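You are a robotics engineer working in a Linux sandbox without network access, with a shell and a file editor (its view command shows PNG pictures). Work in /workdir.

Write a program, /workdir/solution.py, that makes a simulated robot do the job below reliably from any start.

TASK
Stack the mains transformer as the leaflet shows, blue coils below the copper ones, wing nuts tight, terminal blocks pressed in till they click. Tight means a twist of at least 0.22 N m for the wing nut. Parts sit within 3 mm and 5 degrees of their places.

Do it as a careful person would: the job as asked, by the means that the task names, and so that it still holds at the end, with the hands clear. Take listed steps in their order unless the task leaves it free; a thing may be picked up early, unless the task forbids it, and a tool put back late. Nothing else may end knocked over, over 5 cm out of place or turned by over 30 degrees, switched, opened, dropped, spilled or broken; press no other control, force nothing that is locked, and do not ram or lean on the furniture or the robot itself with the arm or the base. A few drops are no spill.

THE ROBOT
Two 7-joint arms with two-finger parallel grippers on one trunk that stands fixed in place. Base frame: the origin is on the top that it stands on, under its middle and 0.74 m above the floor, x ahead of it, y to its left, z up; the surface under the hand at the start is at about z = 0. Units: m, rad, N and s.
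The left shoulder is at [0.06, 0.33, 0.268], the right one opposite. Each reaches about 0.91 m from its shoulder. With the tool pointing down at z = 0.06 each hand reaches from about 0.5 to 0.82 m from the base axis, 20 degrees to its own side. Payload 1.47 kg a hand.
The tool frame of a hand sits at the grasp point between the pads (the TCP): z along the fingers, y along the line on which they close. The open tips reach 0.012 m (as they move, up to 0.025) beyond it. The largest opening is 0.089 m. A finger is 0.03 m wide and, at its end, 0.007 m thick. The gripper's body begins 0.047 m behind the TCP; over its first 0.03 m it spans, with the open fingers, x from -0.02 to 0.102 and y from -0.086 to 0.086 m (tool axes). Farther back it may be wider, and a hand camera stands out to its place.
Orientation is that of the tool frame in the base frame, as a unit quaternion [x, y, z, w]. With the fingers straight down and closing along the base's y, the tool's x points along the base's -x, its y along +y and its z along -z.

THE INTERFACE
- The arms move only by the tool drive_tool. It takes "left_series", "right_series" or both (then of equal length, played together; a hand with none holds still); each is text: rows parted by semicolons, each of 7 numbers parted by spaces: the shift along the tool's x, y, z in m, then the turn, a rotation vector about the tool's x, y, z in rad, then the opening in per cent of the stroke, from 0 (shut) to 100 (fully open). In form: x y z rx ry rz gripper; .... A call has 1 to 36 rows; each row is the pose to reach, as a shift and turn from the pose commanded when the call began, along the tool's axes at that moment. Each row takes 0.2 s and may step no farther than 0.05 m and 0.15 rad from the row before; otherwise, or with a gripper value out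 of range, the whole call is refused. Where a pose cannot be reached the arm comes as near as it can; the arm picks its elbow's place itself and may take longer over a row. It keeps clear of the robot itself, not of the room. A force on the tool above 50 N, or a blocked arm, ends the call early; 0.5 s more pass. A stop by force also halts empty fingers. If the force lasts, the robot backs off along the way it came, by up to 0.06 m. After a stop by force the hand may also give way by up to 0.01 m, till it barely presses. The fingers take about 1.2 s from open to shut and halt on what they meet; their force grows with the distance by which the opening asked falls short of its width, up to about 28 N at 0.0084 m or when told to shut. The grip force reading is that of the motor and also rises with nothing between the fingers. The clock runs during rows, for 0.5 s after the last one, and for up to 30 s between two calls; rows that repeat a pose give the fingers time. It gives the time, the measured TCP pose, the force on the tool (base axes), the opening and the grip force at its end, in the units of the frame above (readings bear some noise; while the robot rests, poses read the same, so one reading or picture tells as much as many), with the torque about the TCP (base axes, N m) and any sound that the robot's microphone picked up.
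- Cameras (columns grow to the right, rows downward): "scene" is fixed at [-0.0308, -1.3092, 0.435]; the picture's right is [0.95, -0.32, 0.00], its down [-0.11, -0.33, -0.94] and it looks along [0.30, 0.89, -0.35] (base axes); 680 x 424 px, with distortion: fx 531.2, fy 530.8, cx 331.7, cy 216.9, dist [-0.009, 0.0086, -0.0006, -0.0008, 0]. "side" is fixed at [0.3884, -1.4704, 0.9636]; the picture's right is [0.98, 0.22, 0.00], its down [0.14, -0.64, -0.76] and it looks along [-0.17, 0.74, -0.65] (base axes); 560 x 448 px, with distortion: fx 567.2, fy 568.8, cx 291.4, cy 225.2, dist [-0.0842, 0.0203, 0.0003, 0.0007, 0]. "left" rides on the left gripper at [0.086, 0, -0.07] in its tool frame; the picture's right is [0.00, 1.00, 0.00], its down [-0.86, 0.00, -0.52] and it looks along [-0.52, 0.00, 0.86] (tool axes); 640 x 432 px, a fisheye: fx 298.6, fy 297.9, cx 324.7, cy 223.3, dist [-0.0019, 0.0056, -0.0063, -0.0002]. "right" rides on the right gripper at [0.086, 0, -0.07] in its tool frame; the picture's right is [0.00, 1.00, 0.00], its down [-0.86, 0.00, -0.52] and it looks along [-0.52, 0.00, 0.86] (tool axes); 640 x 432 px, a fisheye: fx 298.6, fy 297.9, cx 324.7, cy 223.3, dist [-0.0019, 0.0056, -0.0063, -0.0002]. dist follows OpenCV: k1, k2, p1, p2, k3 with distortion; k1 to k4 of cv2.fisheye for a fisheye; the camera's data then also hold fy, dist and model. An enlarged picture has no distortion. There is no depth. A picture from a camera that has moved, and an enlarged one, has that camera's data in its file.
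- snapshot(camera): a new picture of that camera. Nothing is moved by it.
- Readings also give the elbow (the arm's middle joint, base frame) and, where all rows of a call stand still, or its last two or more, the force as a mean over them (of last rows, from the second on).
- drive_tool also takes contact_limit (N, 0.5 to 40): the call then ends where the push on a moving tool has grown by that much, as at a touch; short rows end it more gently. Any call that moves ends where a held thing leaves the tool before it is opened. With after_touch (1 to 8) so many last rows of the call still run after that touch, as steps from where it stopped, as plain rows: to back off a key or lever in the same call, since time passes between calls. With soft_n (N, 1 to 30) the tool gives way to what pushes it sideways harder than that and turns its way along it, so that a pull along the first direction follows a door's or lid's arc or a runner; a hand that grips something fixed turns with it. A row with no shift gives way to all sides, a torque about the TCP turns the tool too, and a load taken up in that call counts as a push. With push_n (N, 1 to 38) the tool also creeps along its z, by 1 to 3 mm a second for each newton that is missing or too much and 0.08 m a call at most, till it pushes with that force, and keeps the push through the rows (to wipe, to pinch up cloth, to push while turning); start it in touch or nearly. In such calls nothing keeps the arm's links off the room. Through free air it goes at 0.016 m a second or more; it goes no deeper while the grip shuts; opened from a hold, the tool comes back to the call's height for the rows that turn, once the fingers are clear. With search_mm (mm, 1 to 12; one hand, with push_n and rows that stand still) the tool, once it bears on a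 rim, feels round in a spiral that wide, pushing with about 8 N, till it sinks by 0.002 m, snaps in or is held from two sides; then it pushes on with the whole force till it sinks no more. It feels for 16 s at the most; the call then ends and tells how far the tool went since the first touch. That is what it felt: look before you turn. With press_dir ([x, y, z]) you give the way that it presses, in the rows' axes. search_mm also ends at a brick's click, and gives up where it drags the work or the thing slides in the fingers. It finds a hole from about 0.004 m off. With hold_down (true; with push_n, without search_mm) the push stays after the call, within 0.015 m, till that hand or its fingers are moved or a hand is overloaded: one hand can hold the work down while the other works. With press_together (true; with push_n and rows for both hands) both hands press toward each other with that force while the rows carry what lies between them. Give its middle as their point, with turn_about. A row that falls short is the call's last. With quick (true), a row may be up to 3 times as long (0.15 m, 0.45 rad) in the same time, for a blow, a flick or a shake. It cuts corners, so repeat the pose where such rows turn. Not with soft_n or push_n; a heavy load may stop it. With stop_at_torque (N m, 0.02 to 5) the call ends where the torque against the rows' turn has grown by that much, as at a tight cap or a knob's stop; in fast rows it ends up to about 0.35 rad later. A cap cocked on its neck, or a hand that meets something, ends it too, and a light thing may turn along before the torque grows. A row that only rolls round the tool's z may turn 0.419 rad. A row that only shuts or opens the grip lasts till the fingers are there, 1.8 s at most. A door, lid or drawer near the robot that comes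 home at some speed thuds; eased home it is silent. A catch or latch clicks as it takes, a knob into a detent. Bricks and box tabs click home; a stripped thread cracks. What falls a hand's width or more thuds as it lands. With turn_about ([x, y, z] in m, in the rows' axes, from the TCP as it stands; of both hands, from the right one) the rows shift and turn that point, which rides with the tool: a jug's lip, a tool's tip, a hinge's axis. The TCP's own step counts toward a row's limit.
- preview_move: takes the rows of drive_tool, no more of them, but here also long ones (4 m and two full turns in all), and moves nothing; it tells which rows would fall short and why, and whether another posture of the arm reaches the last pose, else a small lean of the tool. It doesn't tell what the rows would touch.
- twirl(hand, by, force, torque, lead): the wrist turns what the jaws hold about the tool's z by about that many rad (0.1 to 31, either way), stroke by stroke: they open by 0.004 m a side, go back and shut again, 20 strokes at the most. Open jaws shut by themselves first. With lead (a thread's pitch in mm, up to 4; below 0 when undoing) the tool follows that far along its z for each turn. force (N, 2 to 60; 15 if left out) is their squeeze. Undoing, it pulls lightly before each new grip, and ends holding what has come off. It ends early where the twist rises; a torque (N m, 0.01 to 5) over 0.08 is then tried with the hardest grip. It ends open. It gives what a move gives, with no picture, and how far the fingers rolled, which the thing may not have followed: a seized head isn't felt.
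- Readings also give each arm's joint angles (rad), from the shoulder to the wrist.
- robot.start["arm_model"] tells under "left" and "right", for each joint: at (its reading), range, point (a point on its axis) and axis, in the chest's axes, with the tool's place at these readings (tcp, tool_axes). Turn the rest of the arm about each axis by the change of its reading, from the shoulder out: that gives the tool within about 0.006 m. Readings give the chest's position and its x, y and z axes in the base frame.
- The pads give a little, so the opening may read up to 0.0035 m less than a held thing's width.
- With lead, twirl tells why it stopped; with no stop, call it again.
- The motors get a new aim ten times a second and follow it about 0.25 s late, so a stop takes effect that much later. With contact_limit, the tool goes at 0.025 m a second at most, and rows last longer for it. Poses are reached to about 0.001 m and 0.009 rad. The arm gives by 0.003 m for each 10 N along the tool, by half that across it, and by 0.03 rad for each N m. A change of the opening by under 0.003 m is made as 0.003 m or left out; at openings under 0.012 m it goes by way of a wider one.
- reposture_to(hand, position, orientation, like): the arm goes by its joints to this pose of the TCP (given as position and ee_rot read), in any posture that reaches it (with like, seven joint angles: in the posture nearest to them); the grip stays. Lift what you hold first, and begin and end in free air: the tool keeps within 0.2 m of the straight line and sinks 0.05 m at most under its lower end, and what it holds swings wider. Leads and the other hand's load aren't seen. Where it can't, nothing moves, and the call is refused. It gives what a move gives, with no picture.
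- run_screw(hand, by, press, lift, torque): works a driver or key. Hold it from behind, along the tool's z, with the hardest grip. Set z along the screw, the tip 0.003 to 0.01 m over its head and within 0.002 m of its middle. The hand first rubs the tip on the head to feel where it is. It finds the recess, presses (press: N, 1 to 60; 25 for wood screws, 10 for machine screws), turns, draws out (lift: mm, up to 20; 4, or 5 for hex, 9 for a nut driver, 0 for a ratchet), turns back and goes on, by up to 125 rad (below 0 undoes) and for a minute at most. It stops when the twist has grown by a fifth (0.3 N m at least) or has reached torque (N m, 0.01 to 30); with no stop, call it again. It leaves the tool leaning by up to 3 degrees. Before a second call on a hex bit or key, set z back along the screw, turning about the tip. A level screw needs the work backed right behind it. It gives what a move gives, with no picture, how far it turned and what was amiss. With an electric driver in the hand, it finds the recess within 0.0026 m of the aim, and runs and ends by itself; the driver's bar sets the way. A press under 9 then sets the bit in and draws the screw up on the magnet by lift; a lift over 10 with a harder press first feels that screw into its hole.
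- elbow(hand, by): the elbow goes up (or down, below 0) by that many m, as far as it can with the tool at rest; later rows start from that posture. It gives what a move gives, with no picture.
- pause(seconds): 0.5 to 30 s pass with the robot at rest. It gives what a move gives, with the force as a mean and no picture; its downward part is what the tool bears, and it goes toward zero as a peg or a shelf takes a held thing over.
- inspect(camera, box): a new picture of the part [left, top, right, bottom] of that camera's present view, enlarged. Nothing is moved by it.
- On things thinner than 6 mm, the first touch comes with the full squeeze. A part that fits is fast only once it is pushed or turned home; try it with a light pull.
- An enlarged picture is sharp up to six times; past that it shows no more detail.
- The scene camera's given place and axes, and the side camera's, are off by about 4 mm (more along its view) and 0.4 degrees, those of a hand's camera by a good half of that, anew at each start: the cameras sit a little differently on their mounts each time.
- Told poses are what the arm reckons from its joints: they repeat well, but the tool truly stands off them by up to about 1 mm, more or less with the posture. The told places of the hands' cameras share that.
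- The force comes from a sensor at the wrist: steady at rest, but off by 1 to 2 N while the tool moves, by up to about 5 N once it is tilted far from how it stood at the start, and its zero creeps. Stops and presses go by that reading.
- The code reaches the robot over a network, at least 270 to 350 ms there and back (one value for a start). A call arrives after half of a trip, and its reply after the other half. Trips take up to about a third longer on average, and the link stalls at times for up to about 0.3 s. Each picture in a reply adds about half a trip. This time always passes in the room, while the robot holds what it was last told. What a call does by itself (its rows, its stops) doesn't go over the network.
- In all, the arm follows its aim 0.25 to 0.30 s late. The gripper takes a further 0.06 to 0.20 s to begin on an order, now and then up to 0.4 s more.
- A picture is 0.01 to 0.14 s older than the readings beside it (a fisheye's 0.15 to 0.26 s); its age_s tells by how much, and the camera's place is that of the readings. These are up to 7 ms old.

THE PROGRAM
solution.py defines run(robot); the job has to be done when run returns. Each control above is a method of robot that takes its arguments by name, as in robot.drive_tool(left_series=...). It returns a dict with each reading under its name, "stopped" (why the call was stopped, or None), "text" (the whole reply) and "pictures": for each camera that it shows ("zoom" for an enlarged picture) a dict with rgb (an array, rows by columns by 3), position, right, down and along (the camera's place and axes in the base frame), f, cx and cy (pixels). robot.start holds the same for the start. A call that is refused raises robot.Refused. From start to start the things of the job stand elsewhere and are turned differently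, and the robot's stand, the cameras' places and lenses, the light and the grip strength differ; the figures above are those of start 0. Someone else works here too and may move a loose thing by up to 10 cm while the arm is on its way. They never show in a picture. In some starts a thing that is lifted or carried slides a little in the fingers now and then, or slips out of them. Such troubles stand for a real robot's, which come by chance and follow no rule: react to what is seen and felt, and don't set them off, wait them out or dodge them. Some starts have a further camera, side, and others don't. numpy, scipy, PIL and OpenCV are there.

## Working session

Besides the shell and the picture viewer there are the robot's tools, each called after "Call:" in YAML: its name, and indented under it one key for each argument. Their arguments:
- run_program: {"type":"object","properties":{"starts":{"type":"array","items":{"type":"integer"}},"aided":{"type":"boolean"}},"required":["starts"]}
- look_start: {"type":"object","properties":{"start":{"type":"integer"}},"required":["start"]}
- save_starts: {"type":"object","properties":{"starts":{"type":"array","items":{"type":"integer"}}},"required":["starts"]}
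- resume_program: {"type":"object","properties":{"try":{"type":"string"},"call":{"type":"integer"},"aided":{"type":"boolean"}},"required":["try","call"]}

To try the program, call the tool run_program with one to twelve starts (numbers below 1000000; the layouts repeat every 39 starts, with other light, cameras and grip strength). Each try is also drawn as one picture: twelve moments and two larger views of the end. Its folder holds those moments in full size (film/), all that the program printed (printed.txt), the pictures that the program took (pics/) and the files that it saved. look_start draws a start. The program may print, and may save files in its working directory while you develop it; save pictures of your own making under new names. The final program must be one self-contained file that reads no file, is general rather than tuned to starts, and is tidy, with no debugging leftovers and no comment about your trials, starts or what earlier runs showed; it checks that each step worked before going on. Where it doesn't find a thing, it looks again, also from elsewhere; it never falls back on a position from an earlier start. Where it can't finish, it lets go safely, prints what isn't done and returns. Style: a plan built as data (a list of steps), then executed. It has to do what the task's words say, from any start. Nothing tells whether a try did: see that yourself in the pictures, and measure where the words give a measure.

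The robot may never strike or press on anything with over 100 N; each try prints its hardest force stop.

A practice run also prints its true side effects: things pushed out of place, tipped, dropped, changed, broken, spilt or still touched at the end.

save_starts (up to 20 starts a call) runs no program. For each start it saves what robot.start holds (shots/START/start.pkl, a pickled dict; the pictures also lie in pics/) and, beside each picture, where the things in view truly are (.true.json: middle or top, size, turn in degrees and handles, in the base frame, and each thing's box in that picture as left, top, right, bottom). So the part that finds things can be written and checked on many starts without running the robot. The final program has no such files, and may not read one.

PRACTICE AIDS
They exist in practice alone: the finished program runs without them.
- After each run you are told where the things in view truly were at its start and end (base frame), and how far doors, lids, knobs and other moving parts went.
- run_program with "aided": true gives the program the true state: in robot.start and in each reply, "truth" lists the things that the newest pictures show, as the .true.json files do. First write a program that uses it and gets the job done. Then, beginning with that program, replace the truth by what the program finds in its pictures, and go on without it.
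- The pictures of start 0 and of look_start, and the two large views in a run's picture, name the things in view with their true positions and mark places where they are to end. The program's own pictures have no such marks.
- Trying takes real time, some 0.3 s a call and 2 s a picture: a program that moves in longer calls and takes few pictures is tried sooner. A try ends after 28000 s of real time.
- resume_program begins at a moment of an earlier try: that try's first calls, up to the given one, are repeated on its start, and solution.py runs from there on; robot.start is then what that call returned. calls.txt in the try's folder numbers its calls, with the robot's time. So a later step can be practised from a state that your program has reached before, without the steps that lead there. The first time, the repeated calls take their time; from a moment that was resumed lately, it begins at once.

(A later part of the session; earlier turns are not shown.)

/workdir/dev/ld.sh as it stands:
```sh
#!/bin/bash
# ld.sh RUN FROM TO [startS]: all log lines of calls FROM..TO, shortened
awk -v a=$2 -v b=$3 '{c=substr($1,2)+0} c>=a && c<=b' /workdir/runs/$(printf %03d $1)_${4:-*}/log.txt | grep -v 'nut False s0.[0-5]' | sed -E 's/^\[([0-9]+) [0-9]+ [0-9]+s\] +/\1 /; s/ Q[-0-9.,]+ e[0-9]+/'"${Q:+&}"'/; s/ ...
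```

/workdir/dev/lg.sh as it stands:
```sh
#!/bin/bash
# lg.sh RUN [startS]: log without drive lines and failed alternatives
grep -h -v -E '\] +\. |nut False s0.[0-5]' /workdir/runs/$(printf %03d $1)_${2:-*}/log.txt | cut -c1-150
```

```bash
cd /workdir; tail -5 runs/037_start2/printed.txt | cut -c1-300; dev/lg.sh 37 start2 | grep -E 'TROUBLE|LOCATE|SEARCH|SLID|END' ; tail -3 runs/037_start2/calls.txt; ls runs/037_start2 | head; echo; dev/lg.sh 37 start0 | tail -n +16 | grep -v -E 'measure#.*True|FIND .*\[\]'
```

```text
the blue coil slipped from the fingers; looking for it
the spacer slipped from the fingers; looking for it
the copper coil slipped from the fingers; looking for it
the copper coil slipped from the fingers; looking for it
the nut slipped from the fingers; looking for it
[125 330 485s]   LOAD blue coil SLID [ 0.88 -0.2   6.8 ] [-0.08 -0.2   0.04]
[153 385 514s] TROUBLE in swing : the blue coil slipped from the fingers
[165 407 523s] SEARCH#21 blue coil [347.37 317.1   80.  ] 4 views
[177 454 574s] LOCATE#22 blue coil guess (319.9 344.6 17.8 y95.5 t0.0) -> (321.1 345.0 14.0 y95.4 t0.0) slant 0 s1.04 4 views 6s None
[249 613 646s] TROUBLE in swing : the spacer slipped from the fingers
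[261 636 655s] SEARCH#36 spacer [321.44 106.38  80.  ] 4 views
[273 691 817s] LOCATE#37 spacer guess (203.2 37.4 3.0 y-57.6 t0.0) -> (203.7 37.0 3.0 y-59.1 t0.0) slant 0 s1.05 4 views 7s None
[293 738 836s]   LOAD spacer SLID [-0.12  0.21  2.81] [ 0.64 -0.29 -0.  ]
[322 800 865s] TROUBLE in take : the copper coil slipped from the fingers
[334 821 873s] SEARCH#47 copper coil [ 569.65 -291.65   80.  ] 4 views
[346 876 990s] LOCATE#48 copper coil guess (567.5 -291.7 17.8 y-65.6 t0.0) -> (568.4 -291.7 14.0 y-65.9 t0.0) slant 0 s1.07 4 views 11s None
[387 966 1030s] TROUBLE in take : the copper coil slipped from the fingers
[399 989 1039s] SEARCH#56 copper coil [ 315.21 -472.1    80.  ] 4 views
[411 1046 1095s] LOCATE#57 copper coil guess (315.2 -472.1 17.8 y-137.2 t0.0) -> (314.3 -472.0 14.0 y-137.9 t0.0) slant 0 s1.11 4 views 4s None
[430 1096 1114s]   LOAD copper coil SLID [0.1  0.04 3.68] [-0.02 -0.28  0.19]
[616 1499 1353s] TROUBLE in swing : the nut slipped from the fingers
[628 1519 1361s] SEARCH#99 nut [ 343.09 -212.62   80.  ] 4 views
626 1515.0 s preview_move
627 1518.9 s drive_tool
628 1519.3 s inspect
calls.txt
film
film.png
log.txt
pics
printed.txt
solution.py
v

[49 121 314s] FIND terminal ['(318.7 -392.0 9.0 y-73.0 t0.0) 0.61', '(505.8 -734.3 9.0 y96.8 t0.0) 0.52']
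[49 121 351s] FIND nut ['(338.4 -628.3 8.0 y-34.9 t0.0) 0.84', '(281.7 -265.4 8.0 y-124.7 t0.0) 0.74']
[49 121 354s] LEG spacer (374.2 -148.0 20.0 y63.2 t0.0) right w50 (374.2 -148.0 40.6 h63 l-0) -> (419.6 -355.2 57.6 h94 l-0) last 2.5s
[68 192 379s]   LOAD spacer held [ 0.19 -0.14  0.05] [-0.13 -0.4   0.13]
[77 212 392s] LEG spacer (299.5 -110.0 20.0 y62.2 t0.0) right w50 (299.5 -110.0 40.6 h62 l-0) -> (424.2 -431.1 57.7 h-86 l0) last 0.9s
[93 248 405s] TROUBLE in swing : the spacer slipped from the fingers
[93 248 405s]  > seek
[105 270 414s] SEARCH#8 spacer [ 421.83 -319.22   80.  ] 4 views
[122 336 567s] LOCATE#9 spacer guess (321.3 -256.2 3.0 y-161.1 t0.0) -> (321.7 -256.6 3.0 y-160.2 t0.0) slant 0 s1.01 4 views 5s None
[122 336 568s] LEG spacer (321.7 -256.6 3.0 y-160.2 t0.0) right w50 (321.7 -256.6 23.6 h20 l-0) -> (424.4 -430.7 57.3 h-86 l-0) last 0.7s
[143 388 586s]   LOAD spacer held [0.49 0.06 0.43] [-0.13 -0.1   0.16]
[151 407 601s] LEG blue coil (82.8 -223.1 14.0 y63.8 t0.0) right w50 (84.9 -218.7 28.4 h64 l-30) -> (444.2 -595.6 28.4 h-30 l-30) stop 4.7s
[160 435 608s] TROUBLE in take : the fingers did not close on the blue coil
[160 435 613s] LEG blue coil (82.8 -224.0 14.0 y63.4 t0.0) right w50 (84.9 -219.7 28.4 h63 l-30) -> (444.2 -595.6 28.4 h-30 l-30) stop 5.1s
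[162 439 615s]   measure#16 blue coil False s0.10 (82.8 -224.0 14.0 y63.4 t0.0) moved [0. 0. 0.] 0.0deg
[162 439 615s] TROUBLE in take : the blue coil is not where it was
[162 439 615s]  > seek
[169 462 625s]  > straighten
[173 470 629s] TROUBLE in swing : the left arm finds no way there
[174 470 632s]   preview: left hand would fall short: row 2, 3, 4, ... stretched; short by 0.036 m and 0.017 rad; no clear posture reaches the last po
[175 470 632s]   preview: left hand would fall short: row 8, 9, 10 ... s stretched; short by 0.009 m and 0.0 rad; no clear posture reaches the last po
[176 470 633s]   preview: left hand would fall short: row 12, 13,  ... stretched; short by 0.106 m and 0.035 rad; no clear posture reaches the last po
[177 470 633s]   preview: left hand would fall short: row 1, 2, 3, ... is stretched; short by 0.05 m and 0.0 rad; no clear posture reaches the last po
[178 470 634s]   preview: left hand would fall short: row 12, 13,  ... stretched; short by 0.073 m and 0.035 rad; no clear posture reaches the last po
[179 470 634s]   preview: left hand would fall short: row 1, 2, 3, ... is stretched; short by 0.05 m and 0.0 rad; no clear posture reaches the last po
[179 470 634s]  > straighten
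[184 480 638s]   preview: left hand would fall short: row 1, 2, 3, ... s stretched; short by 0.033 m and 0.0 rad; no clear posture reaches the last po
[185 480 638s]   preview: left hand would fall short: row 4, 5, 6  ... s stretched; short by 0.106 m and 0.0 rad; no clear posture reaches the last po
[186 480 638s]   preview: left hand would fall short: row 4, 5, 6  ... s stretched; short by 0.071 m and 0.0 rad; no clear posture reaches the last po
[187 480 639s]   preview: left hand would fall short: row 1, 2, 3, ... s stretched; short by 0.114 m and 0.0 rad; no clear posture reaches the last po
[188 480 639s]   preview: left hand would fall short: row 1, 2, 3, ... s stretched; short by 0.114 m and 0.0 rad; no clear posture reaches the last po
[189 480 640s]   preview: left hand would fall short: row 4, 5, 6  ... s stretched; short by 0.036 m and 0.0 rad; no clear posture reaches the last po
[189 480 640s] TROUBLE in swing : the left arm finds no way there
[189 480 642s]  > straighten
[193 491 645s] TROUBLE in swing : the left arm finds no way there
[212 530 667s] FIND blue coil ['(137.0 -146.7 14.0 y57.2 t0.0) 1.00']
[222 557 676s]   preview: left hand would fall short: row 15, 16 ( ... e other arm; short by 0.003 m and 0.0 rad; no clear posture reaches the last po
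[222 557 676s]  > straighten
[227 566 678s]   preview: left hand would fall short: row 5, 6 (ro ...  other arm; short by 0.033 m and 0.07 rad; no clear posture reaches the last po
[227 566 678s] TROUBLE in swing : the left arm finds no way there
[228 566 683s]   preview: left hand would fall short: row 5, 6, 7, ... tretched; short by 0.039 m and 0.017 rad; no clear posture reaches the last pos
[229 566 683s]   preview: left hand would fall short: row 12, 13,  ...  stretched; short by 0.022 m and 0.0 rad; no clear posture reaches the last pos
[230 566 684s]   preview: left hand would fall short: row 13, 14,  ...  stretched; short by 0.024 m and 0.0 rad; no clear posture reaches the last pos
[231 566 684s]   preview: left hand would fall short: row 14, 15 ( ... tretched; short by 0.131 m and 0.087 rad; no clear posture reaches the last pos
[231 566 684s]  > straighten
[236 575 688s]   preview: left hand would fall short: row 1, 2, 3, ...  stretched; short by 0.038 m and 0.0 rad; no clear posture reaches the last pos
[237 575 688s]   preview: left hand would fall short: row 3, 4, 5  ...  stretched; short by 0.018 m and 0.0 rad; no clear posture reaches the last pos
[238 575 689s]   preview: left hand would fall short: row 1, 2, 3, ...  stretched; short by 0.038 m and 0.0 rad; no clear posture reaches the last pos
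[239 575 689s]   preview: left hand would fall short: row 4, 5 (ro ... s stretched; short by 0.13 m and 0.0 rad; no clear posture reaches the last pos
[240 575 690s]   preview: left hand would fall short: row 4, 5 (ro ...  stretched; short by 0.129 m and 0.0 rad; no clear posture reaches the last pos
[240 575 690s] TROUBLE in swing : the left arm finds no way there
[240 575 694s]  > straighten
[244 585 698s] TROUBLE in swing : the left arm finds no way there
[284 671 752s] FIND blue coil ['(137.1 -148.1 14.0 y56.9 t0.0) 1.01']
[286 681 754s]   preview: left hand would fall short: row 15 (row  ... left hand would fall short: row 15 (row 15: the arm would meet the other arm; s
[286 681 754s]  > straighten
[291 690 756s]   preview: left hand would fall short: row 4, 5 (ro ...  other arm; short by 0.017 m and 0.0 rad; no clear posture reaches the last pos
[291 690 756s] TROUBLE in swing : the left arm finds no way there
[295 695 761s]   preview: left hand would fall short: row 15, 16,  ...  stretched; short by 0.022 m and 0.0 rad; no clear posture reaches the last pos
[296 695 762s]   preview: left hand would fall short: row 17, 18,  ...  stretched; short by 0.032 m and 0.0 rad; no clear posture reaches the last pos
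[297 695 762s]   preview: left hand would fall short: row 17, 18,  ...  stretched; short by 0.006 m and 0.0 rad; no clear posture reaches the last pos
[297 695 762s]  > straighten
[300 701 763s] REFUSED reposture_to it found no way there; nothing moved
[302 704 766s]   preview: left hand would fall short: row 1, 2, 3, ...  stretched; short by 0.039 m and 0.0 rad; no clear posture reaches the last pos
[303 704 766s]   preview: left hand would fall short: row 3, 4, 5  ...  stretched; short by 0.019 m and 0.0 rad; no clear posture reaches the last pos
[304 704 766s]   preview: left hand would fall short: row 1, 2, 3, ...  stretched; short by 0.058 m and 0.0 rad; no clear posture reaches the last pos
[305 704 767s]   preview: left hand would fall short: row 4, 5 (ro ...  stretched; short by 0.132 m and 0.0 rad; no clear posture reaches the last pos
[306 704 767s]   preview: left hand would fall short: row 4, 5 (ro ...  stretched; short by 0.134 m and 0.0 rad; no clear posture reaches the last pos
[306 704 767s] TROUBLE in swing : the left arm finds no way there
[306 704 770s]  > straighten
[310 715 773s] TROUBLE in swing : the left arm finds no way there
[310 715 773s] TROUBLE in seek : a blue coil is nowhere to be seen
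[310 715 773s]  > withdraw
[313 725 776s] END
```

```bash
cd /workdir && for d in runs/037_*; do echo $d $(tail -1 $d/log.txt | cut -c1-40) $(stat -c %y $d/log.txt | cut -c12-19) $(stat -c %y $d/film.png | cut -c12-19) $(stat -c %y $d/solution.py | cut -c12-19); done; W=140 dev/ld.sh 37 151 162 start0; W=140 dev/ld.sh 37 0 2000 start4 | grep -A14 'LEG copper' | grep -v preview | head -48
```

```text
runs/037_start0 [313 725 776s] END 12:51:43 00:00:00 12:38:46
runs/037_start10 [890 2116 1711s] END 13:07:07 00:00:00 12:38:35
runs/037_start11 [1014 2272 1758s] END 13:07:53 00:00:00 12:38:34
runs/037_start12 [763 1712 1419s] END 13:02:38 00:00:00 12:38:58
runs/037_start13 [556 1265 1172s] END 12:58:08 00:00:00 12:38:35
runs/037_start14 [878 1889 1593s] END 13:05:10 00:00:00 12:38:35
runs/037_start15 [534 1202 1026s] END 12:56:06 00:00:00 12:38:58
runs/037_start2 [628 1519 1361s] SEARCH#99 nut [ 343.09 13:01:30 00:00:00 12:38:47
runs/037_start4 [406 975 1010s] END 12:55:39 00:00:00 12:38:48
runs/037_start9 [949 2005 1683s] END 13:06:48 00:00:00 12:38:45
151 measure#14 spacer True s1.01 (424.9 -430.7 36.6 y93.7 t0.2) moved [ 0.31 -0.03  0.  ] 0.3deg
151 LEG blue coil (82.8 -223.1 14.0 y63.8 t0.0) right w50 (84.9 -218.7 28.4 h64 l-30) -> (444.2 -595.6 28.4 h-30 l-30) stop 4.7s
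153 . r 35  (84.6 -218.5 99.4 h64 l-30) op 62.5 g0 F [-0.2, 1.3, 0.9] Tz 0.06  
154 measure#15 blue coil True s1.01 (82.8 -224.0 14.0 y63.4 t0.0) moved [-0.   -0.91  0.03] 0.5deg
155 . r 2  (85.5 -219.8 73.7 h64 l-30) op 62.5 g0 F [-0.1, 1.2, 0.9] Tz 0.04  
156 . r 15 {'cl': 3} (85.0 -219.8 33.1 h63 l-30) op 62.5 g0 F [-0.3, 1.4, 0.9] Tz 0.07  
157 . r 18 {'cl': 2} (85.4 -219.4 25.4 h63 l-30) op 62.5 g0 F [-0.2, 1.2, 1.2] Tz 0.07 stop 18 (right)
158 . r 2  (85.9 -217.5 28.7 h63 l-30) op 0.0 g22 F [0.3, 2.4, 12.5] Tz 0.05  
159 . r 2  (85.7 -217.9 28.7 h63 l-30) op 62.5 g0 F [0.0, 1.1, 0.4] Tz 0.04  
160 . r 3  (84.9 -219.1 99.0 h63 l-30) op 62.5 g0 F [-0.2, 1.4, 0.6] Tz 0.05  
160 TROUBLE in take : the fingers did not close on the blue coil
160 LEG blue coil (82.8 -224.0 14.0 y63.4 t0.0) right w50 (84.9 -219.7 28.4 h63 l-30) -> (444.2 -595.6 28.4 h-30 l-30) stop 5.1s
161 . r 2  (84.8 -219.6 98.3 h63 l-30) op 62.5 g0 F [-0.2, 1.6, 0.7] Tz 0.06  
162 measure#16 blue coil False s0.10 (82.8 -224.0 14.0 y63.4 t0.0) moved [0. 0. 0.] 0.0deg
162 TROUBLE in take : the blue coil is not where it was
162 > seek
358 LEG copper coil (79.8 -226.3 14.0 y6.2 t0.0) right w54 (79.6 -207.5 36.6 h90 l-30) -> (177.2 154.4 36.6 h24 l-30) stop 15.3s
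360 . l 36  (262.1 626.3 343.7 h53 l-0) op 74.5 g0 F [-0.1, 0.8, -1.0] Tz -0.05  
361 . l 6  (183.4 646.3 359.8 h69 l0) op 74.5 g0 F [0.1, 0.4, -0.8] Tz -0.04  
362 . elbow r  {'hand': 'right', 'by': 0.2} (182.7 -646.4 360.3 h-69 l-0) op 74.5 g0 F [-0.6, -0.1, 0.5] Tz 0.01  {'right hand out of reach,
364 . r 34  (79.6 -207.4 107.3 h90 l-30) op 66.5 g0 F [-0.6, -0.6, 0.7] Tz 0.07  
365 measure#39 copper coil True s0.98 (79.7 -227.1 14.0 y6.6 t0.0) moved [-0.11 -0.84 -0.02] 0.4deg
366 . r 2  (79.4 -208.5 81.5 h90 l-30) op 66.5 g0 F [-0.5, -0.5, 0.4] Tz 0.05  
367 . r 15 {'cl': 3} (79.0 -207.9 40.8 h90 l-30) op 66.5 g0 F [-0.4, -0.4, 0.5] Tz 0.05  
368 . r 6 {'cl': 2} (79.3 -207.7 36.8 h90 l-30) op 66.5 g0 F [-0.5, -0.5, 0.5] Tz 0.05  
369 . r 2  (79.2 -207.4 37.1 h90 l-30) op 50.0 g28 F [-0.1, -1.6, 4.6] Tz 0.07  
370 . r 2  (79.2 -207.4 37.1 h90 l-30) op 65.5 g0 F [-0.4, -0.6, 0.6] Tz 0.05  
371 . r 3  (79.2 -208.1 106.1 h90 l-30) op 65.5 g0 F [-0.5, -0.5, 0.3] Tz 0.04  
371 TROUBLE in take : the fingers did not close on the copper coil
371 LEG copper coil (79.7 -227.1 14.0 y6.6 t0.0) right w55 (79.9 -208.3 36.7 h90 l-30) -> (177.4 154.0 36.7 h23 l-30) stop 19.0s
372 . r 2  (79.7 -207.5 106.4 h90 l-30) op 65.5 g0 F [-0.2, -0.4, 0.5] Tz 0.03  
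373 measure#40 copper coil True s0.93 (79.3 -228.9 14.0 y0.3 t0.0) moved [-0.4 -1.8 -0. ] 6.3deg
374 . r 2  (81.5 -210.1 81.4 h84 l-30) op 65.5 g0 F [0.0, -0.5, 0.2] Tz 0.01  
375 . r 15 {'cl': 3} (81.4 -209.9 41.0 h84 l-30) op 65.5 g0 F [-0.5, -0.6, 0.8] Tz 0.06  
376 . r 6 {'cl': 2} (81.6 -210.2 37.1 h84 l-30) op 65.5 g0 F [-0.4, -0.6, 0.7] Tz 0.05  
377 . r 2  (81.6 -209.8 37.5 h84 l-30) op 50.0 g28 F [-0.5, -1.7, 5.0] Tz 0.05  
378 . r 2  (81.7 -209.8 37.5 h84 l-30) op 66.8 g0 F [-0.2, -0.5, 0.7] Tz 0.03  
379 . r 3  (81.3 -210.3 107.2 h84 l-30) op 66.8 g0 F [-0.2, -0.4, 0.5] Tz 0.03  
379 TROUBLE in take : the fingers did not close on the copper coil
379 LEG copper coil (79.3 -228.9 14.0 y0.3 t0.0) right w60 (84.5 -210.0 36.0 h75 l-30) -> (179.0 151.4 36.0 h15 l-30) stop 23.2s
380 . elbow r  {'hand': 'right', 'by': 0.2} (81.4 -210.3 107.1 h84 l-30) op 66.8 g0 F [-0.3, -0.5, 0.7] Tz 0.03  {'right hand out of reach, 
382 . r 5  (84.1 -209.9 105.7 h75 l-30) op 72.7 g0 F [-0.3, -0.5, 0.8] Tz 0.04  
383 measure#41 copper coil True s1.01 (79.8 -230.5 14.0 y-5.7 t0.0) moved [ 0.57 -1.55 -0.  ] 6.0deg
384 . r 2  (87.9 -212.3 81.4 h69 l-30) op 72.7 g0 F [-0.3, -0.6, 0.8] Tz 0.03  
385 . r 15 {'cl': 3} (87.2 -212.2 39.7 h69 l-30) op 72.7 g0 F [-0.4, -0.3, 1.0] Tz 0.05  
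386 . r 5 {'cl': 2} (87.2 -212.0 35.8 h69 l-30) op 72.7 g0 F [-0.4, -0.6, 1.1] Tz 0.03  
387 . r 2  (87.3 -211.8 36.5 h69 l-30) op 50.5 g26 F [-0.2, -1.3, 5.0] Tz 0.05  
388 . r 2  (87.3 -211.8 36.5 h69 l-30) op 72.0 g0 F [-0.4, -0.8, 0.9] Tz 0.03  
389 . r 3  (87.6 -212.2 105.9 h69 l-30) op 72.0 g0 F [-0.1, -0.5, 0.7] Tz 0.01  
389 TROUBLE in take : the fingers did not close on the copper coil
389 LEG copper coil (79.8 -230.5 14.0 y-5.7 t0.0) right w56 (84.6 -212.1 36.9 h75 l-30) -> (177.7 153.5 37.0 h21 l-30) stop 23.8s
390 . r 2  (84.2 -211.7 107.2 h75 l-30) op 68.0 g0 F [-0.2, -0.6, 0.8] Tz 0.02  
391 measure#42 copper coil True s1.02 (78.1 -236.2 14.0 y-19.3 t0.0) moved [-1.71 -5.75 -0.02] 13.6deg
391 TROUBLE in take : the copper coil lies a little differently
391 LEG copper coil (78.1 -236.2 14.0 y-19.3 t0.0) right w57 (87.5 -219.8 36.7 h60 l-30) -> (177.8 153.0 36.8 h19 l-30) stop 13.5s
392 . elbow r  {'hand': 'right', 'by': 0.2} (84.2 -211.9 107.0 h75 l-30) op 68.0 g0 F [-0.3, -0.6, 0.8] Tz 0.04  {'right hand out of reach, 
394 . r 5  (87.8 -219.8 106.9 h60 l-30) op 68.0 g0 F [-0.3, -0.6, 0.9] Tz 0.03  
395 measure#43 copper coil True s1.02 (78.2 -236.5 13.9 y-19.1 t0.1) moved [ 0.09 -0.25 -0.02] 0.2deg
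396 . r 2  (87.3 -220.8 81.6 h60 l-30) op 68.0 g0 F [-0.6, -0.6, 1.0] Tz 0.03  
397 . r 15 {'cl': 3} (87.6 -219.7 40.3 h60 l-30) op 68.0 g0 F [0.1, -0.2, 0.5] Tz 0.0  
398 . r 5 {'cl': 2} (87.4 -219.7 37.4 h60 l-30) op 68.0 g0 F [-0.6, -0.7, 0.9] Tz 0.05  
399 . r 2  (87.7 -219.6 37.4 h60 l-30) op 50.5 g27 F [-0.5, 0.0, 4.1] Tz 0.03  
400 . r 2  (87.6 -220.0 37.1 h60 l-30) op 68.8 g0 F [-0.5, -0.4, 0.9] Tz 0.05  
401 . r 3  (87.5 -219.9 107.0 h60 l-30) op 68.8 g0 F [-0.2, -0.6, 0.8] Tz 0.02  
```

```bash
cd /workdir; ls; wc -l src/*.py; ls runs | tail -20
```

```text
all.py
build.py
dev
mont.py
pics
runs
shots
solution.py
src
src_034
start0
   131 src/a_geometry.py
   318 src/b_shapes.py
   416 src/c_vision.py
   286 src/d_arm.py
   155 src/e_bench.py
   263 src/f_planner.py
   497 src/g_worker.py
    48 src/h_plan.py
  2114 total
034_start2
034_start3
034_start4
035_start1
035_start3
035_start5
035_start6
035_start7
035_start8
036_start7
037_start0
037_start10
037_start11
037_start12
037_start13
037_start14
037_start15
037_start2
037_start4
037_start9
```

```bash
cd /workdir; cat src/a_geometry.py src/b_shapes.py
```

```text
"""Stacks the mains transformer as its leaflet shows.

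The hand cameras survey the bench and every thing is found by fitting a wire model to the
pictures. PLAN lists the leaflet's steps. Each part is looked at again just before it is taken,
measured in the fingers above its seat, lowered under force control and checked in its place.
A part that lies on its side, or that no hand can take straight to its seat, is first set down
on a free spot. Lengths are in metres; part drawings are written in millimetres.
"""
import contextlib
import functools
import itertools
import math
from dataclasses import dataclass, field, replace

import cv2
import numpy as np
from scipy import fft
from scipy.spatial.transform import Rotation

MM = 0.001
X, Y, Z = 0, 1, 2
QUARTER = math.pi / 2
UP = np.array([0.0, 0.0, 1.0])


class Trouble(Exception):
    """A step did not work out."""


class Replan(Trouble):
    """The part is not where the plan had it; nothing has gone wrong yet."""


class Lost(Trouble):
    """The part has left the fingers, or is not where it was."""


class OutOfReach(Trouble):
    """An arm did not get to a pose."""


class Blocked(Trouble):
    """An arm met something on its way."""


class GiveUp(Trouble):
    """There is nothing left to try."""


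# ---------------------------------------------------------------- poses (4 x 4 matrices)

def shift(x=0.0, y=0.0, z=0.0):
    pose = np.eye(4)
    pose[:3, 3] = x, y, z
    return pose


def turn(axis, angle):
    pose = np.eye(4)
    i, j = (axis + 1) % 3, (axis + 2) % 3
    pose[i, i] = pose[j, j] = math.cos(angle)
    pose[j, i] = math.sin(angle)
    pose[i, j] = -pose[j, i]
    return pose


def make_pose(rotation, position):
    pose = shift(*position)
    pose[:3, :3] = rotation
    return pose


def inverse(pose):
    return make_pose(pose[:3, :3].T, -pose[:3, :3].T @ pose[:3, 3])


def to_world(pose, points):
    return points @ pose[:3, :3].T + pose[:3, 3]


def to_local(pose, points):
    return (points - pose[:3, 3]) @ pose[:3, :3]


def from_twist(twist):
    return make_pose(Rotation.from_rotvec(twist[3:]).as_matrix(), twist[:3])


def to_twist(pose):
    return np.concatenate([pose[:3, 3], Rotation.from_matrix(pose[:3, :3]).as_rotvec()])


def raised(poses, height, way=UP):
    poses = np.array(poses)
    poses[..., :3, 3] += height * way
    return poses


def way_up(tools):
    """The steepest direction in which the pads can slide off what lies between them."""
    closing = tools[..., :3, Y]
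    return unit(UP - closing * closing[..., Z:])


def tipped_up(pose, up):
    """The pose, turned the shortest way so that its own direction up points upward."""
    tip = Rotation.align_vectors([UP], [pose[:3, :3] @ up])[0].as_matrix()
    return make_pose(tip @ pose[:3, :3], pose[:3, 3])


def angle_between(a, b):
    return math.acos(np.clip((np.sum(a[:3, :3] * b[:3, :3]) - 1) / 2, -1, 1))


def gap_between(a, b):
    return float(np.hypot(*(a[:2, 3] - b[:2, 3])))


def unit(vectors):
    return vectors / np.maximum(np.linalg.norm(vectors, axis=-1, keepdims=True), 1e-12)


def wrapped(angle):
    return (angle + math.pi) % (2 * math.pi) - math.pi


def tool_pose(position, heading, lean=0.0):
    """Fingers down with the camera toward heading; a lean above 0 raises the camera's side."""
    return shift(*position) @ turn(Z, heading) @ turn(X, math.pi) @ turn(Y, lean)


# ---------------------------------------------------------------- drawings of the things

def line(start, end, pitch):
    """Edge samples (point, direction) that keep off the corners."""
    start, end = np.array(start, float), np.array(end, float)
    length = np.linalg.norm(end - start)
    inset = min(0.2, 3.5 / length)
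    steps = np.linspace(inset, 1 - inset, max(2, round(length / pitch)))[:, None]
    return np.hstack([(start + steps * (end - start)) * MM, 0 * steps + (end - start) / length])


def chain(corners, pitch):
    return np.vstack([line(a, b, pitch) for a, b in zip(corners, corners[1:])])


def oblong(x, y, z, length, width, pitch):
    signs = ((1, 1), (-1, 1), (-1, -1), (1, -1), (1, 1))
    return chain([(x + i * length / 2, y + j * width / 2, z) for i, j in signs], pitch)


def uprights(x, low, high, length, width, pitch):
    corners = [(x + i * length / 2, j * width / 2) for i in (1, -1) for j in (1, -1)]
    return np.vstack([line((*corner, low), (*corner, high), pitch) for corner in corners])


def cuboid(length, width, height, pitch):
    return np.vstack([oblong(0, 0, height / 2, length, width, pitch),
                      oblong(0, 0, -height / 2, length, width, pitch),
                      uprights(0, -height / 2, height / 2, length, width, pitch)])


def circle(x, y, z, radius, count, axis=Z):
    angles = np.linspace(0, 2 * math.pi, count, endpoint=False)
    spokes = np.roll(np.stack([0 * angles, np.cos(angles), np.sin(angles)], 1), axis, 1)
    return np.hstack([((x, y, z) + radius * spokes) * MM, np.cross(np.eye(3)[axis], spokes)])


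def box(x, y, z, length, width, height):
    """A solid: middle, half sizes, and whether it is a cylinder about z."""
    return (*(MM * np.array([x, y, z, length / 2, width / 2, height / 2])), 0)


def drum(x, y, z, diameter, height):
    return (*box(x, y, z, diameter, diameter, height)[:6], 1)


def square_ring(height):
    return ([box(s * 18.82, 0, 0, 12.35, 50, height) for s in (1, -1)]
            + [box(0, s * 18.82, 0, 50, 12.35, height) for s in (1, -1)])


def symmetries(count, flips=False, axis=Z):
    turns = [turn(axis, 2 * math.pi * k / count) for k in range(count)]
    return turns + ([t @ turn((axis + 1) % 3, math.pi) for t in turns] if flips else [])


@dataclass
class Rest:
    """A way in which a thing lies on a level top, and the face that it then shows from above."""
    pose: np.ndarray
    level: float
    period: float
    face: list
    stands: bool


def rest(height, level, period, face, tip=np.eye(4), stands=True):
    return Rest(raised(tip, height * MM), level * MM, period, np.array(face, float) * MM, stands)


@dataclass
class Shape:
    solids: list
    edges: list = field(default_factory=list)
    colour: str = "grey"
    rests: list = field(default_factory=list)
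    rods: list = field(default_factory=list)        # cylinders about z: x, y, low, high, radius
    alike: list = field(default_factory=list)       # turns after which it is the same
    similar: list = field(default_factory=list)     # turns after which it is easily taken for the same
    marks: list = field(default_factory=list)       # points that tell its sides apart, and whether they are plain
    spins: bool = False                             # whether it fits its seat at any heading
    grips: list = field(default_factory=list)       # closing axis, width, points for the pads to cover
    dip: float = 0.0                                # how far the tips may reach below its underside
    least_cover: float = 0.12                       # the least share of those points that holds it
    holder: str = ""                                # what it lies on when it is laid out
    crisp: float = 0.85                             # how much of its outline shows in a good picture

    def __post_init__(self):
        self.solids = np.array(self.solids)
        self.edges = np.vstack([np.zeros((0, 6)), *self.edges])
        self.radius = float(np.max(np.linalg.norm(abs(self.solids[:, :3]) + self.solids[:, 3:6], axis=1)))

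    def outline(self, eye):
        """The edge samples, with the sides of the cylinders as seen from eye."""
        samples = [self.edges]
        for x, y, low, high, radius in self.rods:
            away = np.array([x, y]) - eye[:2] / MM
            sine = min(radius / max(np.linalg.norm(away), 1e-6), 0.9)
            ahead = unit(away)
            across = np.array([-ahead[1], ahead[0]]) * math.sqrt(1 - sine * sine)
            for side in (across, -across):
                foot = (x, y) + radius * (side - sine * ahead)
                samples.append(line((*foot, low), (*foot, high), max(1.2, (high - low) / 14)))
        return np.vstack(samples)


def grip(axis, width, spread, height=0.0):
    """A pair of faces to pinch; the pads should cover the box of half sizes spread at that height."""
    patch = np.array(list(itertools.product(np.linspace(-1, 1, 5), repeat=3))) * spread + (0, 0, height)
    return np.array(axis, float), width * MM, np.unique(patch, axis=0) * MM


def round_grips(width, length, height):
    axis, width, patch = grip((1, 0, 0), width, (0, width / 8, length / 2), height)
    return [(to_world(same, axis), width, to_world(same, patch)) for same in symmetries(24)[:12]]


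def square_grips(height):
    return [grip((1, 0, 0), 50, (0, 12, height / 2)), grip((0, 1, 0), 50, (12, 0, height / 2))]


def wing_tips(roll):
    """A pinch on a nut's wing tips, with the closing axis at an angle to the wings."""
    tips = np.array(list(itertools.product((19, -19), (-1.5, 0, 1.5), (3.5, 5, 6.5)))) * MM
    return turn(Z, roll)[:3, X], 38.8 * MM * math.cos(roll) + 2.6 * MM * abs(math.sin(roll)), tips


def spots(*pairs):
    """The given points of a face with their mirror images."""
    return [(i * x, j * y) for x, y in pairs for i in (1, -1) for j in (1, -1)]


PLATE_TOP, LEG_TOP, COLLAR_TOP, STUD_TOP, BAR_TOP = 34.0, 103.0, 33.0, 150.0, 135.0
LEG, STUD, SOCKET = 38.0, 81.0, 21.0
BOARD_TOP = 10 * MM
ON_SIDE, ON_END, UPSIDE_DOWN = turn(X, QUARTER), turn(Y, QUARTER), turn(X, math.pi)
RING_FACE = spots((19, 19), (19, 6), (6, 19))
WING = [(8.0, -7.65), (16.9, -2.85), (18.95, 5.0), (16.0, 10.3), (11.2, 8.55), (7.7, 2.2)]
WING_DOWN = math.radians(18.3)      # a nut on its side rolls this far, onto a wing
LEAFLET_SLOPE = turn(Y, -math.radians(62))


def coil(colour):
    edges = [oblong(0, 0, z, side, side, 3) for z in (14, -14) for side in (50, 25.3)]
    edges += [oblong(0, 0, z, 50, 50, 6) for z in (12, -12)]
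    rests = [rest(14, 28, QUARTER, RING_FACE), rest(25, 50, math.pi, [], ON_SIDE, stands=False)]
    return Shape(square_ring(28), edges, colour, rests, alike=symmetries(4, True), grips=square_grips(20))


SHAPES = {
    "core": Shape(
        [box(0, 0, 3.5, 194, 84, 7), box(0, 0, 20, 124, 30, 26), box(0, 0, 33, 132, 54, 2)]
        + [solid for s in (1, -1) for solid in (box(s * LEG, 0, 68.5, 24, 24, 69), drum(s * STUD, 0, 20, 18, 26),
                                               drum(s * STUD, 0, 91.5, 8, 117))],
        [oblong(0, 0, 6.7, 194, 84, 7), oblong(0, 0, PLATE_TOP, 131.6, 53.6, 4)]
        + [edge for s in (1, -1) for edge in (oblong(s * LEG, 0, LEG_TOP, 23.4, 23.4, 2.5),
                                              uprights(s * LEG, 36, 101, 23.7, 23.7, 8),
                                              oblong(s * LEG, 0, PLATE_TOP, 24, 24, 5),
                                              circle(s * STUD, 0, 32.6, 8.7, 14),
                                              circle(s * STUD, 0, STUD_TOP, 3, 16))],
        "brown", [rest(0, PLATE_TOP, math.pi, spots((5, 5), (5, 20), (16, 12), (30, 21), (58, 21)))],
        rods=[(s * STUD, 0, low, high, 3.9) for s in (1, -1) for low, high in ((40, 128), (130, 149))],
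        alike=symmetries(2)),
    "leaflet": Shape([box(152, 0, -50, 304, 420, 100)], [oblong(152, 0, 0, 304, 420, 8)],
                     rests=[rest(1, 0, 2 * math.pi, [], LEAFLET_SLOPE)]),
    "board": Shape(
        [box(0, 0, 5, 180, 190, 10)]
        + [solid for s in (1, -1) for solid in (box(s * 60, -65, 14, 17, 41, 8), drum(s * 60, 65, 20, 8, 20))],
        [oblong(0, 0, 10, 180, 190, 7)] + [oblong(0, s * 35, 10, 20, 6, 2) for s in (1, -1)],
        "wood", [rest(0, 10, math.pi, spots((20, 10), (70, 10), (20, 80), (80, 85)))], alike=symmetries(1)),
    "pedestal": Shape([box(0, 0, 4, 70, 70, 8), box(0, 0, 8.5, 38, 38, 17)]),
    "blocks": Shape([box(s * 55, 0, 6, 12, 48, 12) for s in (1, -1)]),
    "robot": Shape([drum(60, s * 330, 150, 130, 300) for s in (1, -1)]
                   + [box(-10, 0, 58, 190, 70, 116)] + [drum(30 - z / 4, 0, z, 52, 60) for z in range(140, 700, 60)]),
    "parked arm": Shape([drum(0, 0, 400, 230, 520)]),
    "room": Shape([box(300, 0, -50, 3000, 3000, 100), box(1300, 0, 500, 1000, 3000, 1000)]
                  + [box(x, s * 1080, z / 2, length, 1000, z) for s in (1, -1)
                     for x, length, z in ((300, 1000, 70), (720, 400, 280))]),
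    "spacer": Shape(
        square_ring(6), [oblong(0, 0, z, side, side, 3) for z in (3, -3) for side in (50, 25.3)],
        "red", [rest(3, 6, QUARTER, RING_FACE)], alike=symmetries(4, True), grips=square_grips(6),
        dip=1.5 * MM, holder="pedestal"),
    "blue coil": coil("blue"),
    "copper coil": coil("copper"),
    "yoke": Shape(
        [box(0, 0, 0, 100, 24, 24)], [cuboid(99.7, 23.7, 23.7, 3)],
        "grey", [rest(12, 24, math.pi, spots((10, 6), (25, 6), (42, 6))), rest(50, 100, QUARTER, [], ON_END, False)],
        alike=symmetries(4, True, X),
        grips=[grip((0, 1, 0), 24, (12, 0, 7)), grip((0, 0, 1), 24, (12, 7, 0))]),
    "bar": Shape(
        [box(0, 0, 0, 194, 30, 8)],
        [oblong(0, 0, z, 194, 30, 4) for z in (4, -4)]
        + [circle(s * x, 0, z, radius, count) for s in (1, -1) for z in (4, -4)
           for x, radius, count in ((STUD, 4.5, 20), (SOCKET - 7, 2.05, 10), (SOCKET + 7, 2.05, 10))],
        "grey", [rest(4, 8, math.pi, spots((5, 8), (45, 8), (70, 8)))], alike=symmetries(2, True),
        grips=[grip((0, 1, 0), 30, (12, 0, 4))], dip=2 * MM, holder="blocks"),
    "sleeve": Shape(
        [drum(0, 0, 0, 15, 94)], [circle(0, 0, z, radius, 20) for z in (47, -47) for radius in (7.45, 4.8)],
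        "grey", [rest(47, 94, 0, spots((4.3, 4.3))), rest(7.5, 7.5, math.pi, spots((2, 12), (2, 36)), ON_SIDE, False)],
        rods=[(0, 0, -47, 47, 7.5)], alike=symmetries(24, True), crisp=0.75,
        grips=round_grips(15, 14, 39) + round_grips(15, 14, -39)),
    "washer": Shape(
        [drum(0, 0, 0, 24, 3)], [circle(0, 0, z, radius, count) for z in (1.5, -1.5)
                                 for radius, count in ((11.6, 32), (4.6, 20))],
        "grey", [rest(1.5, 3, 0, spots((6, 6)))], alike=symmetries(24, True),
        grips=round_grips(24, 3, 0), dip=3 * MM),
    "nut": Shape(
        [drum(0, 0, -4.85, 16, 11.3)] + [solid for s in (1, -1) for solid in (
            box(s * 12.3, 0, -0.3, 8.6, 3.2, 5), box(s * 14.3, 0, 4.5, 7.6, 3.2, 8))],
        [chain([(s * x, y, z) for x, z in WING], 1.4) for s in (1, -1) for y in (1.5, -1.5)]
        + [circle(0, 0, z, radius, round(2.8 * radius))
           for z, radius in ((-10.5, 7.7), (-10.5, 5.3), (-9.85, 8.05), (0.8, 7.4), (0.8, 4.3))],
        "grey", [rest(8, 9.6, 2 * math.pi, [(s * 14, -y) for s in (1, -1) for y in (0, 5)], ON_SIDE @ turn(Z, roll))
                 for roll in (0, WING_DOWN, -WING_DOWN)]
        + [rest(10.5, 11.3, math.pi, spots((4, 4))), rest(10.3, 20.8, math.pi, [], UPSIDE_DOWN, False)],
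        rods=[(0, 0, -9.85, 0.3, 8.05)], alike=symmetries(2), spins=True, dip=5 * MM, least_cover=0.2, crisp=0.7,
        similar=[turn(Z, count * WING_DOWN) for count in (1, -1, 2, -2)],
        grips=[wing_tips(roll) for roll in (0, WING_DOWN, -WING_DOWN)]),
    "terminal": Shape(
        [box(0, 0, 0, 28, 18, 16)] + [drum(s * 7, 0, -11.5, 3.8, 7) for s in (1, -1)],
        [cuboid(27.7, 17.8, 16.1, 1.8)] + [circle(s * 7, 0, 9.2, 3.05, 12) for s in (1, -1)]
        + [circle(s * 7, 9.15, -0.5, 2.15, 12, Y) for s in (1, -1)],
        "green", [rest(9, 18, 2 * math.pi, spots((2, 5), (11, 5)), ON_SIDE),
                  rest(9, 18, 0, [], inverse(ON_SIDE)), rest(8, 16, 0, [], stands=False),
                  rest(9, 17, 0, [], UPSIDE_DOWN, False),
                  *(rest(14, 28, 0, [], tip, False) for tip in (ON_END, inverse(ON_END)))],
        rods=[(s * 7, 0, -14, -8, 1.9) for s in (1, -1)], alike=symmetries(1), similar=symmetries(4, True, X)[1:],
        marks=[(s * x, y, z, plain) for s in (1, -1) for x, y, z, plain in (
            (7, 0, 9.3, False), (7, 9.2, -0.5, False), (7, -9.2, -0.5, True), (9.4, 0, -8.2, True))],
        grips=[grip((1, 0, 0), 28, (0, 7, 5), 1.5), grip((0, 1, 0), 18, (12, 0, 4), 1.5)], dip=2.5 * MM, crisp=0.75),
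}


@dataclass(eq=False)
class Thing:
    kind: str
    pose: np.ndarray
    score: float = 0.0      # how well the pictures bore it out

    @property
    def shape(self):
        return SHAPES[self.kind]


def undersides(shape, standing=False):
    """The shape's resting poses, one for each side that it can lie on."""
    poses = [lying.pose @ same for lying in shape.rests if lying.stands or not standing for same in shape.alike]
    return list({tuple(np.round(pose[2], 4) + 0.0): pose for pose in poses[::-1]}.values())


def underside_of(shape, pose):
    return max(undersides(shape), key=lambda side: side[2, :3] @ pose[2, :3])


def floor_of(shape, pose):
    """The height of what the thing rests on."""
    return pose[2, 3] - underside_of(shape, pose)[2, 3]


def slant_of(shape, pose):
    """How far the thing is tipped out of its nearest rest."""
    return math.acos(min(underside_of(shape, pose)[2, :3] @ pose[2, :3], 1))


def levelled(shape, pose, floor):
    """The nearest pose in which the thing rests on the floor."""
    side = underside_of(shape, pose)
    return raised(tipped_up(pose, side[2, :3]), floor + side[2, 3] - pose[2, 3])


def similar_poses(shape, pose):
    """The pose, and the rests on the same floor that it could be mistaken for or could roll into."""
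    others = [pose @ other for other in shape.similar]
    return [pose] + [levelled(shape, other, floor_of(shape, pose)) for other in others if slant_of(shape, other) < 0.05]


def distance_to(solids, points):
    """Signed distance of points to the nearest of the solids, all in the solids' frame."""
    offset = abs(points[..., None, :] - solids[:, :3])
    over = offset - solids[:, 3:6]
    is_round = solids[:, 6] > 0
    over[..., 0] = np.where(is_round, np.hypot(offset[..., 0], offset[..., 1]) - solids[:, 3], over[..., 0])
    over[..., 1] = np.where(is_round, -1.0, over[..., 1])
    return (np.linalg.norm(np.maximum(over, 0), axis=-1) + np.minimum(over.max(-1), 0)).min(-1)


def hidden_by(solids, eye, points, skin):
    """Whether the sight line from eye to each point passes a solid thinned by skin."""
    origin = eye - solids[:, :3]
    ray = (points - eye)[:, None, :] + 1e-12
    half = np.maximum(solids[:, 3:6] - skin, 1e-5)
    one, other = (-half - origin) / ray, (half - origin) / ray
    enter, leave = np.minimum(one, other).max(-1), np.maximum(one, other).min(-1)
    a = (ray[..., :2] ** 2).sum(-1)
    b = (ray[..., :2] * origin[:, :2]).sum(-1)
    root = b * b - a * ((origin[:, :2] ** 2).sum(-1) - half[:, 0] ** 2)
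    chord = np.sqrt(np.maximum(root, 0))
    is_round = solids[:, 6] > 0
    enter = np.where(is_round, np.maximum(enter, (-b - chord) / a), enter)
    leave = np.where(is_round, np.minimum(leave, (-b + chord) / a), leave)
    return (np.maximum(enter, 0) < np.minimum(leave, 1)).any(1)


def tip_reach(opening):
    """How far the finger tips stand beyond the TCP; the linkage swings them out as they close."""
    return math.sqrt(0.055 ** 2 - (opening / 2 - 0.0089) ** 2) - 0.0297


def hand_solids(opening):
    """Fingers and body in the tool frame, as far as they hide things from the hand's camera."""
    y, z = opening / 2 / MM, tip_reach(opening) / MM + 4
    solids = [box(0, 0, -95, 42, 108, 110)]
    for s in (1, -1):
        solids += [box(0, s * (y + 3.5), z - 23.5, 32, 7, 47), box(0, s * (y + 7), z - 36, 22, 14, 38),
                   box(0, s * (y + 14), z - 70, 30, 44, 56)]
    return np.array(solids)
```

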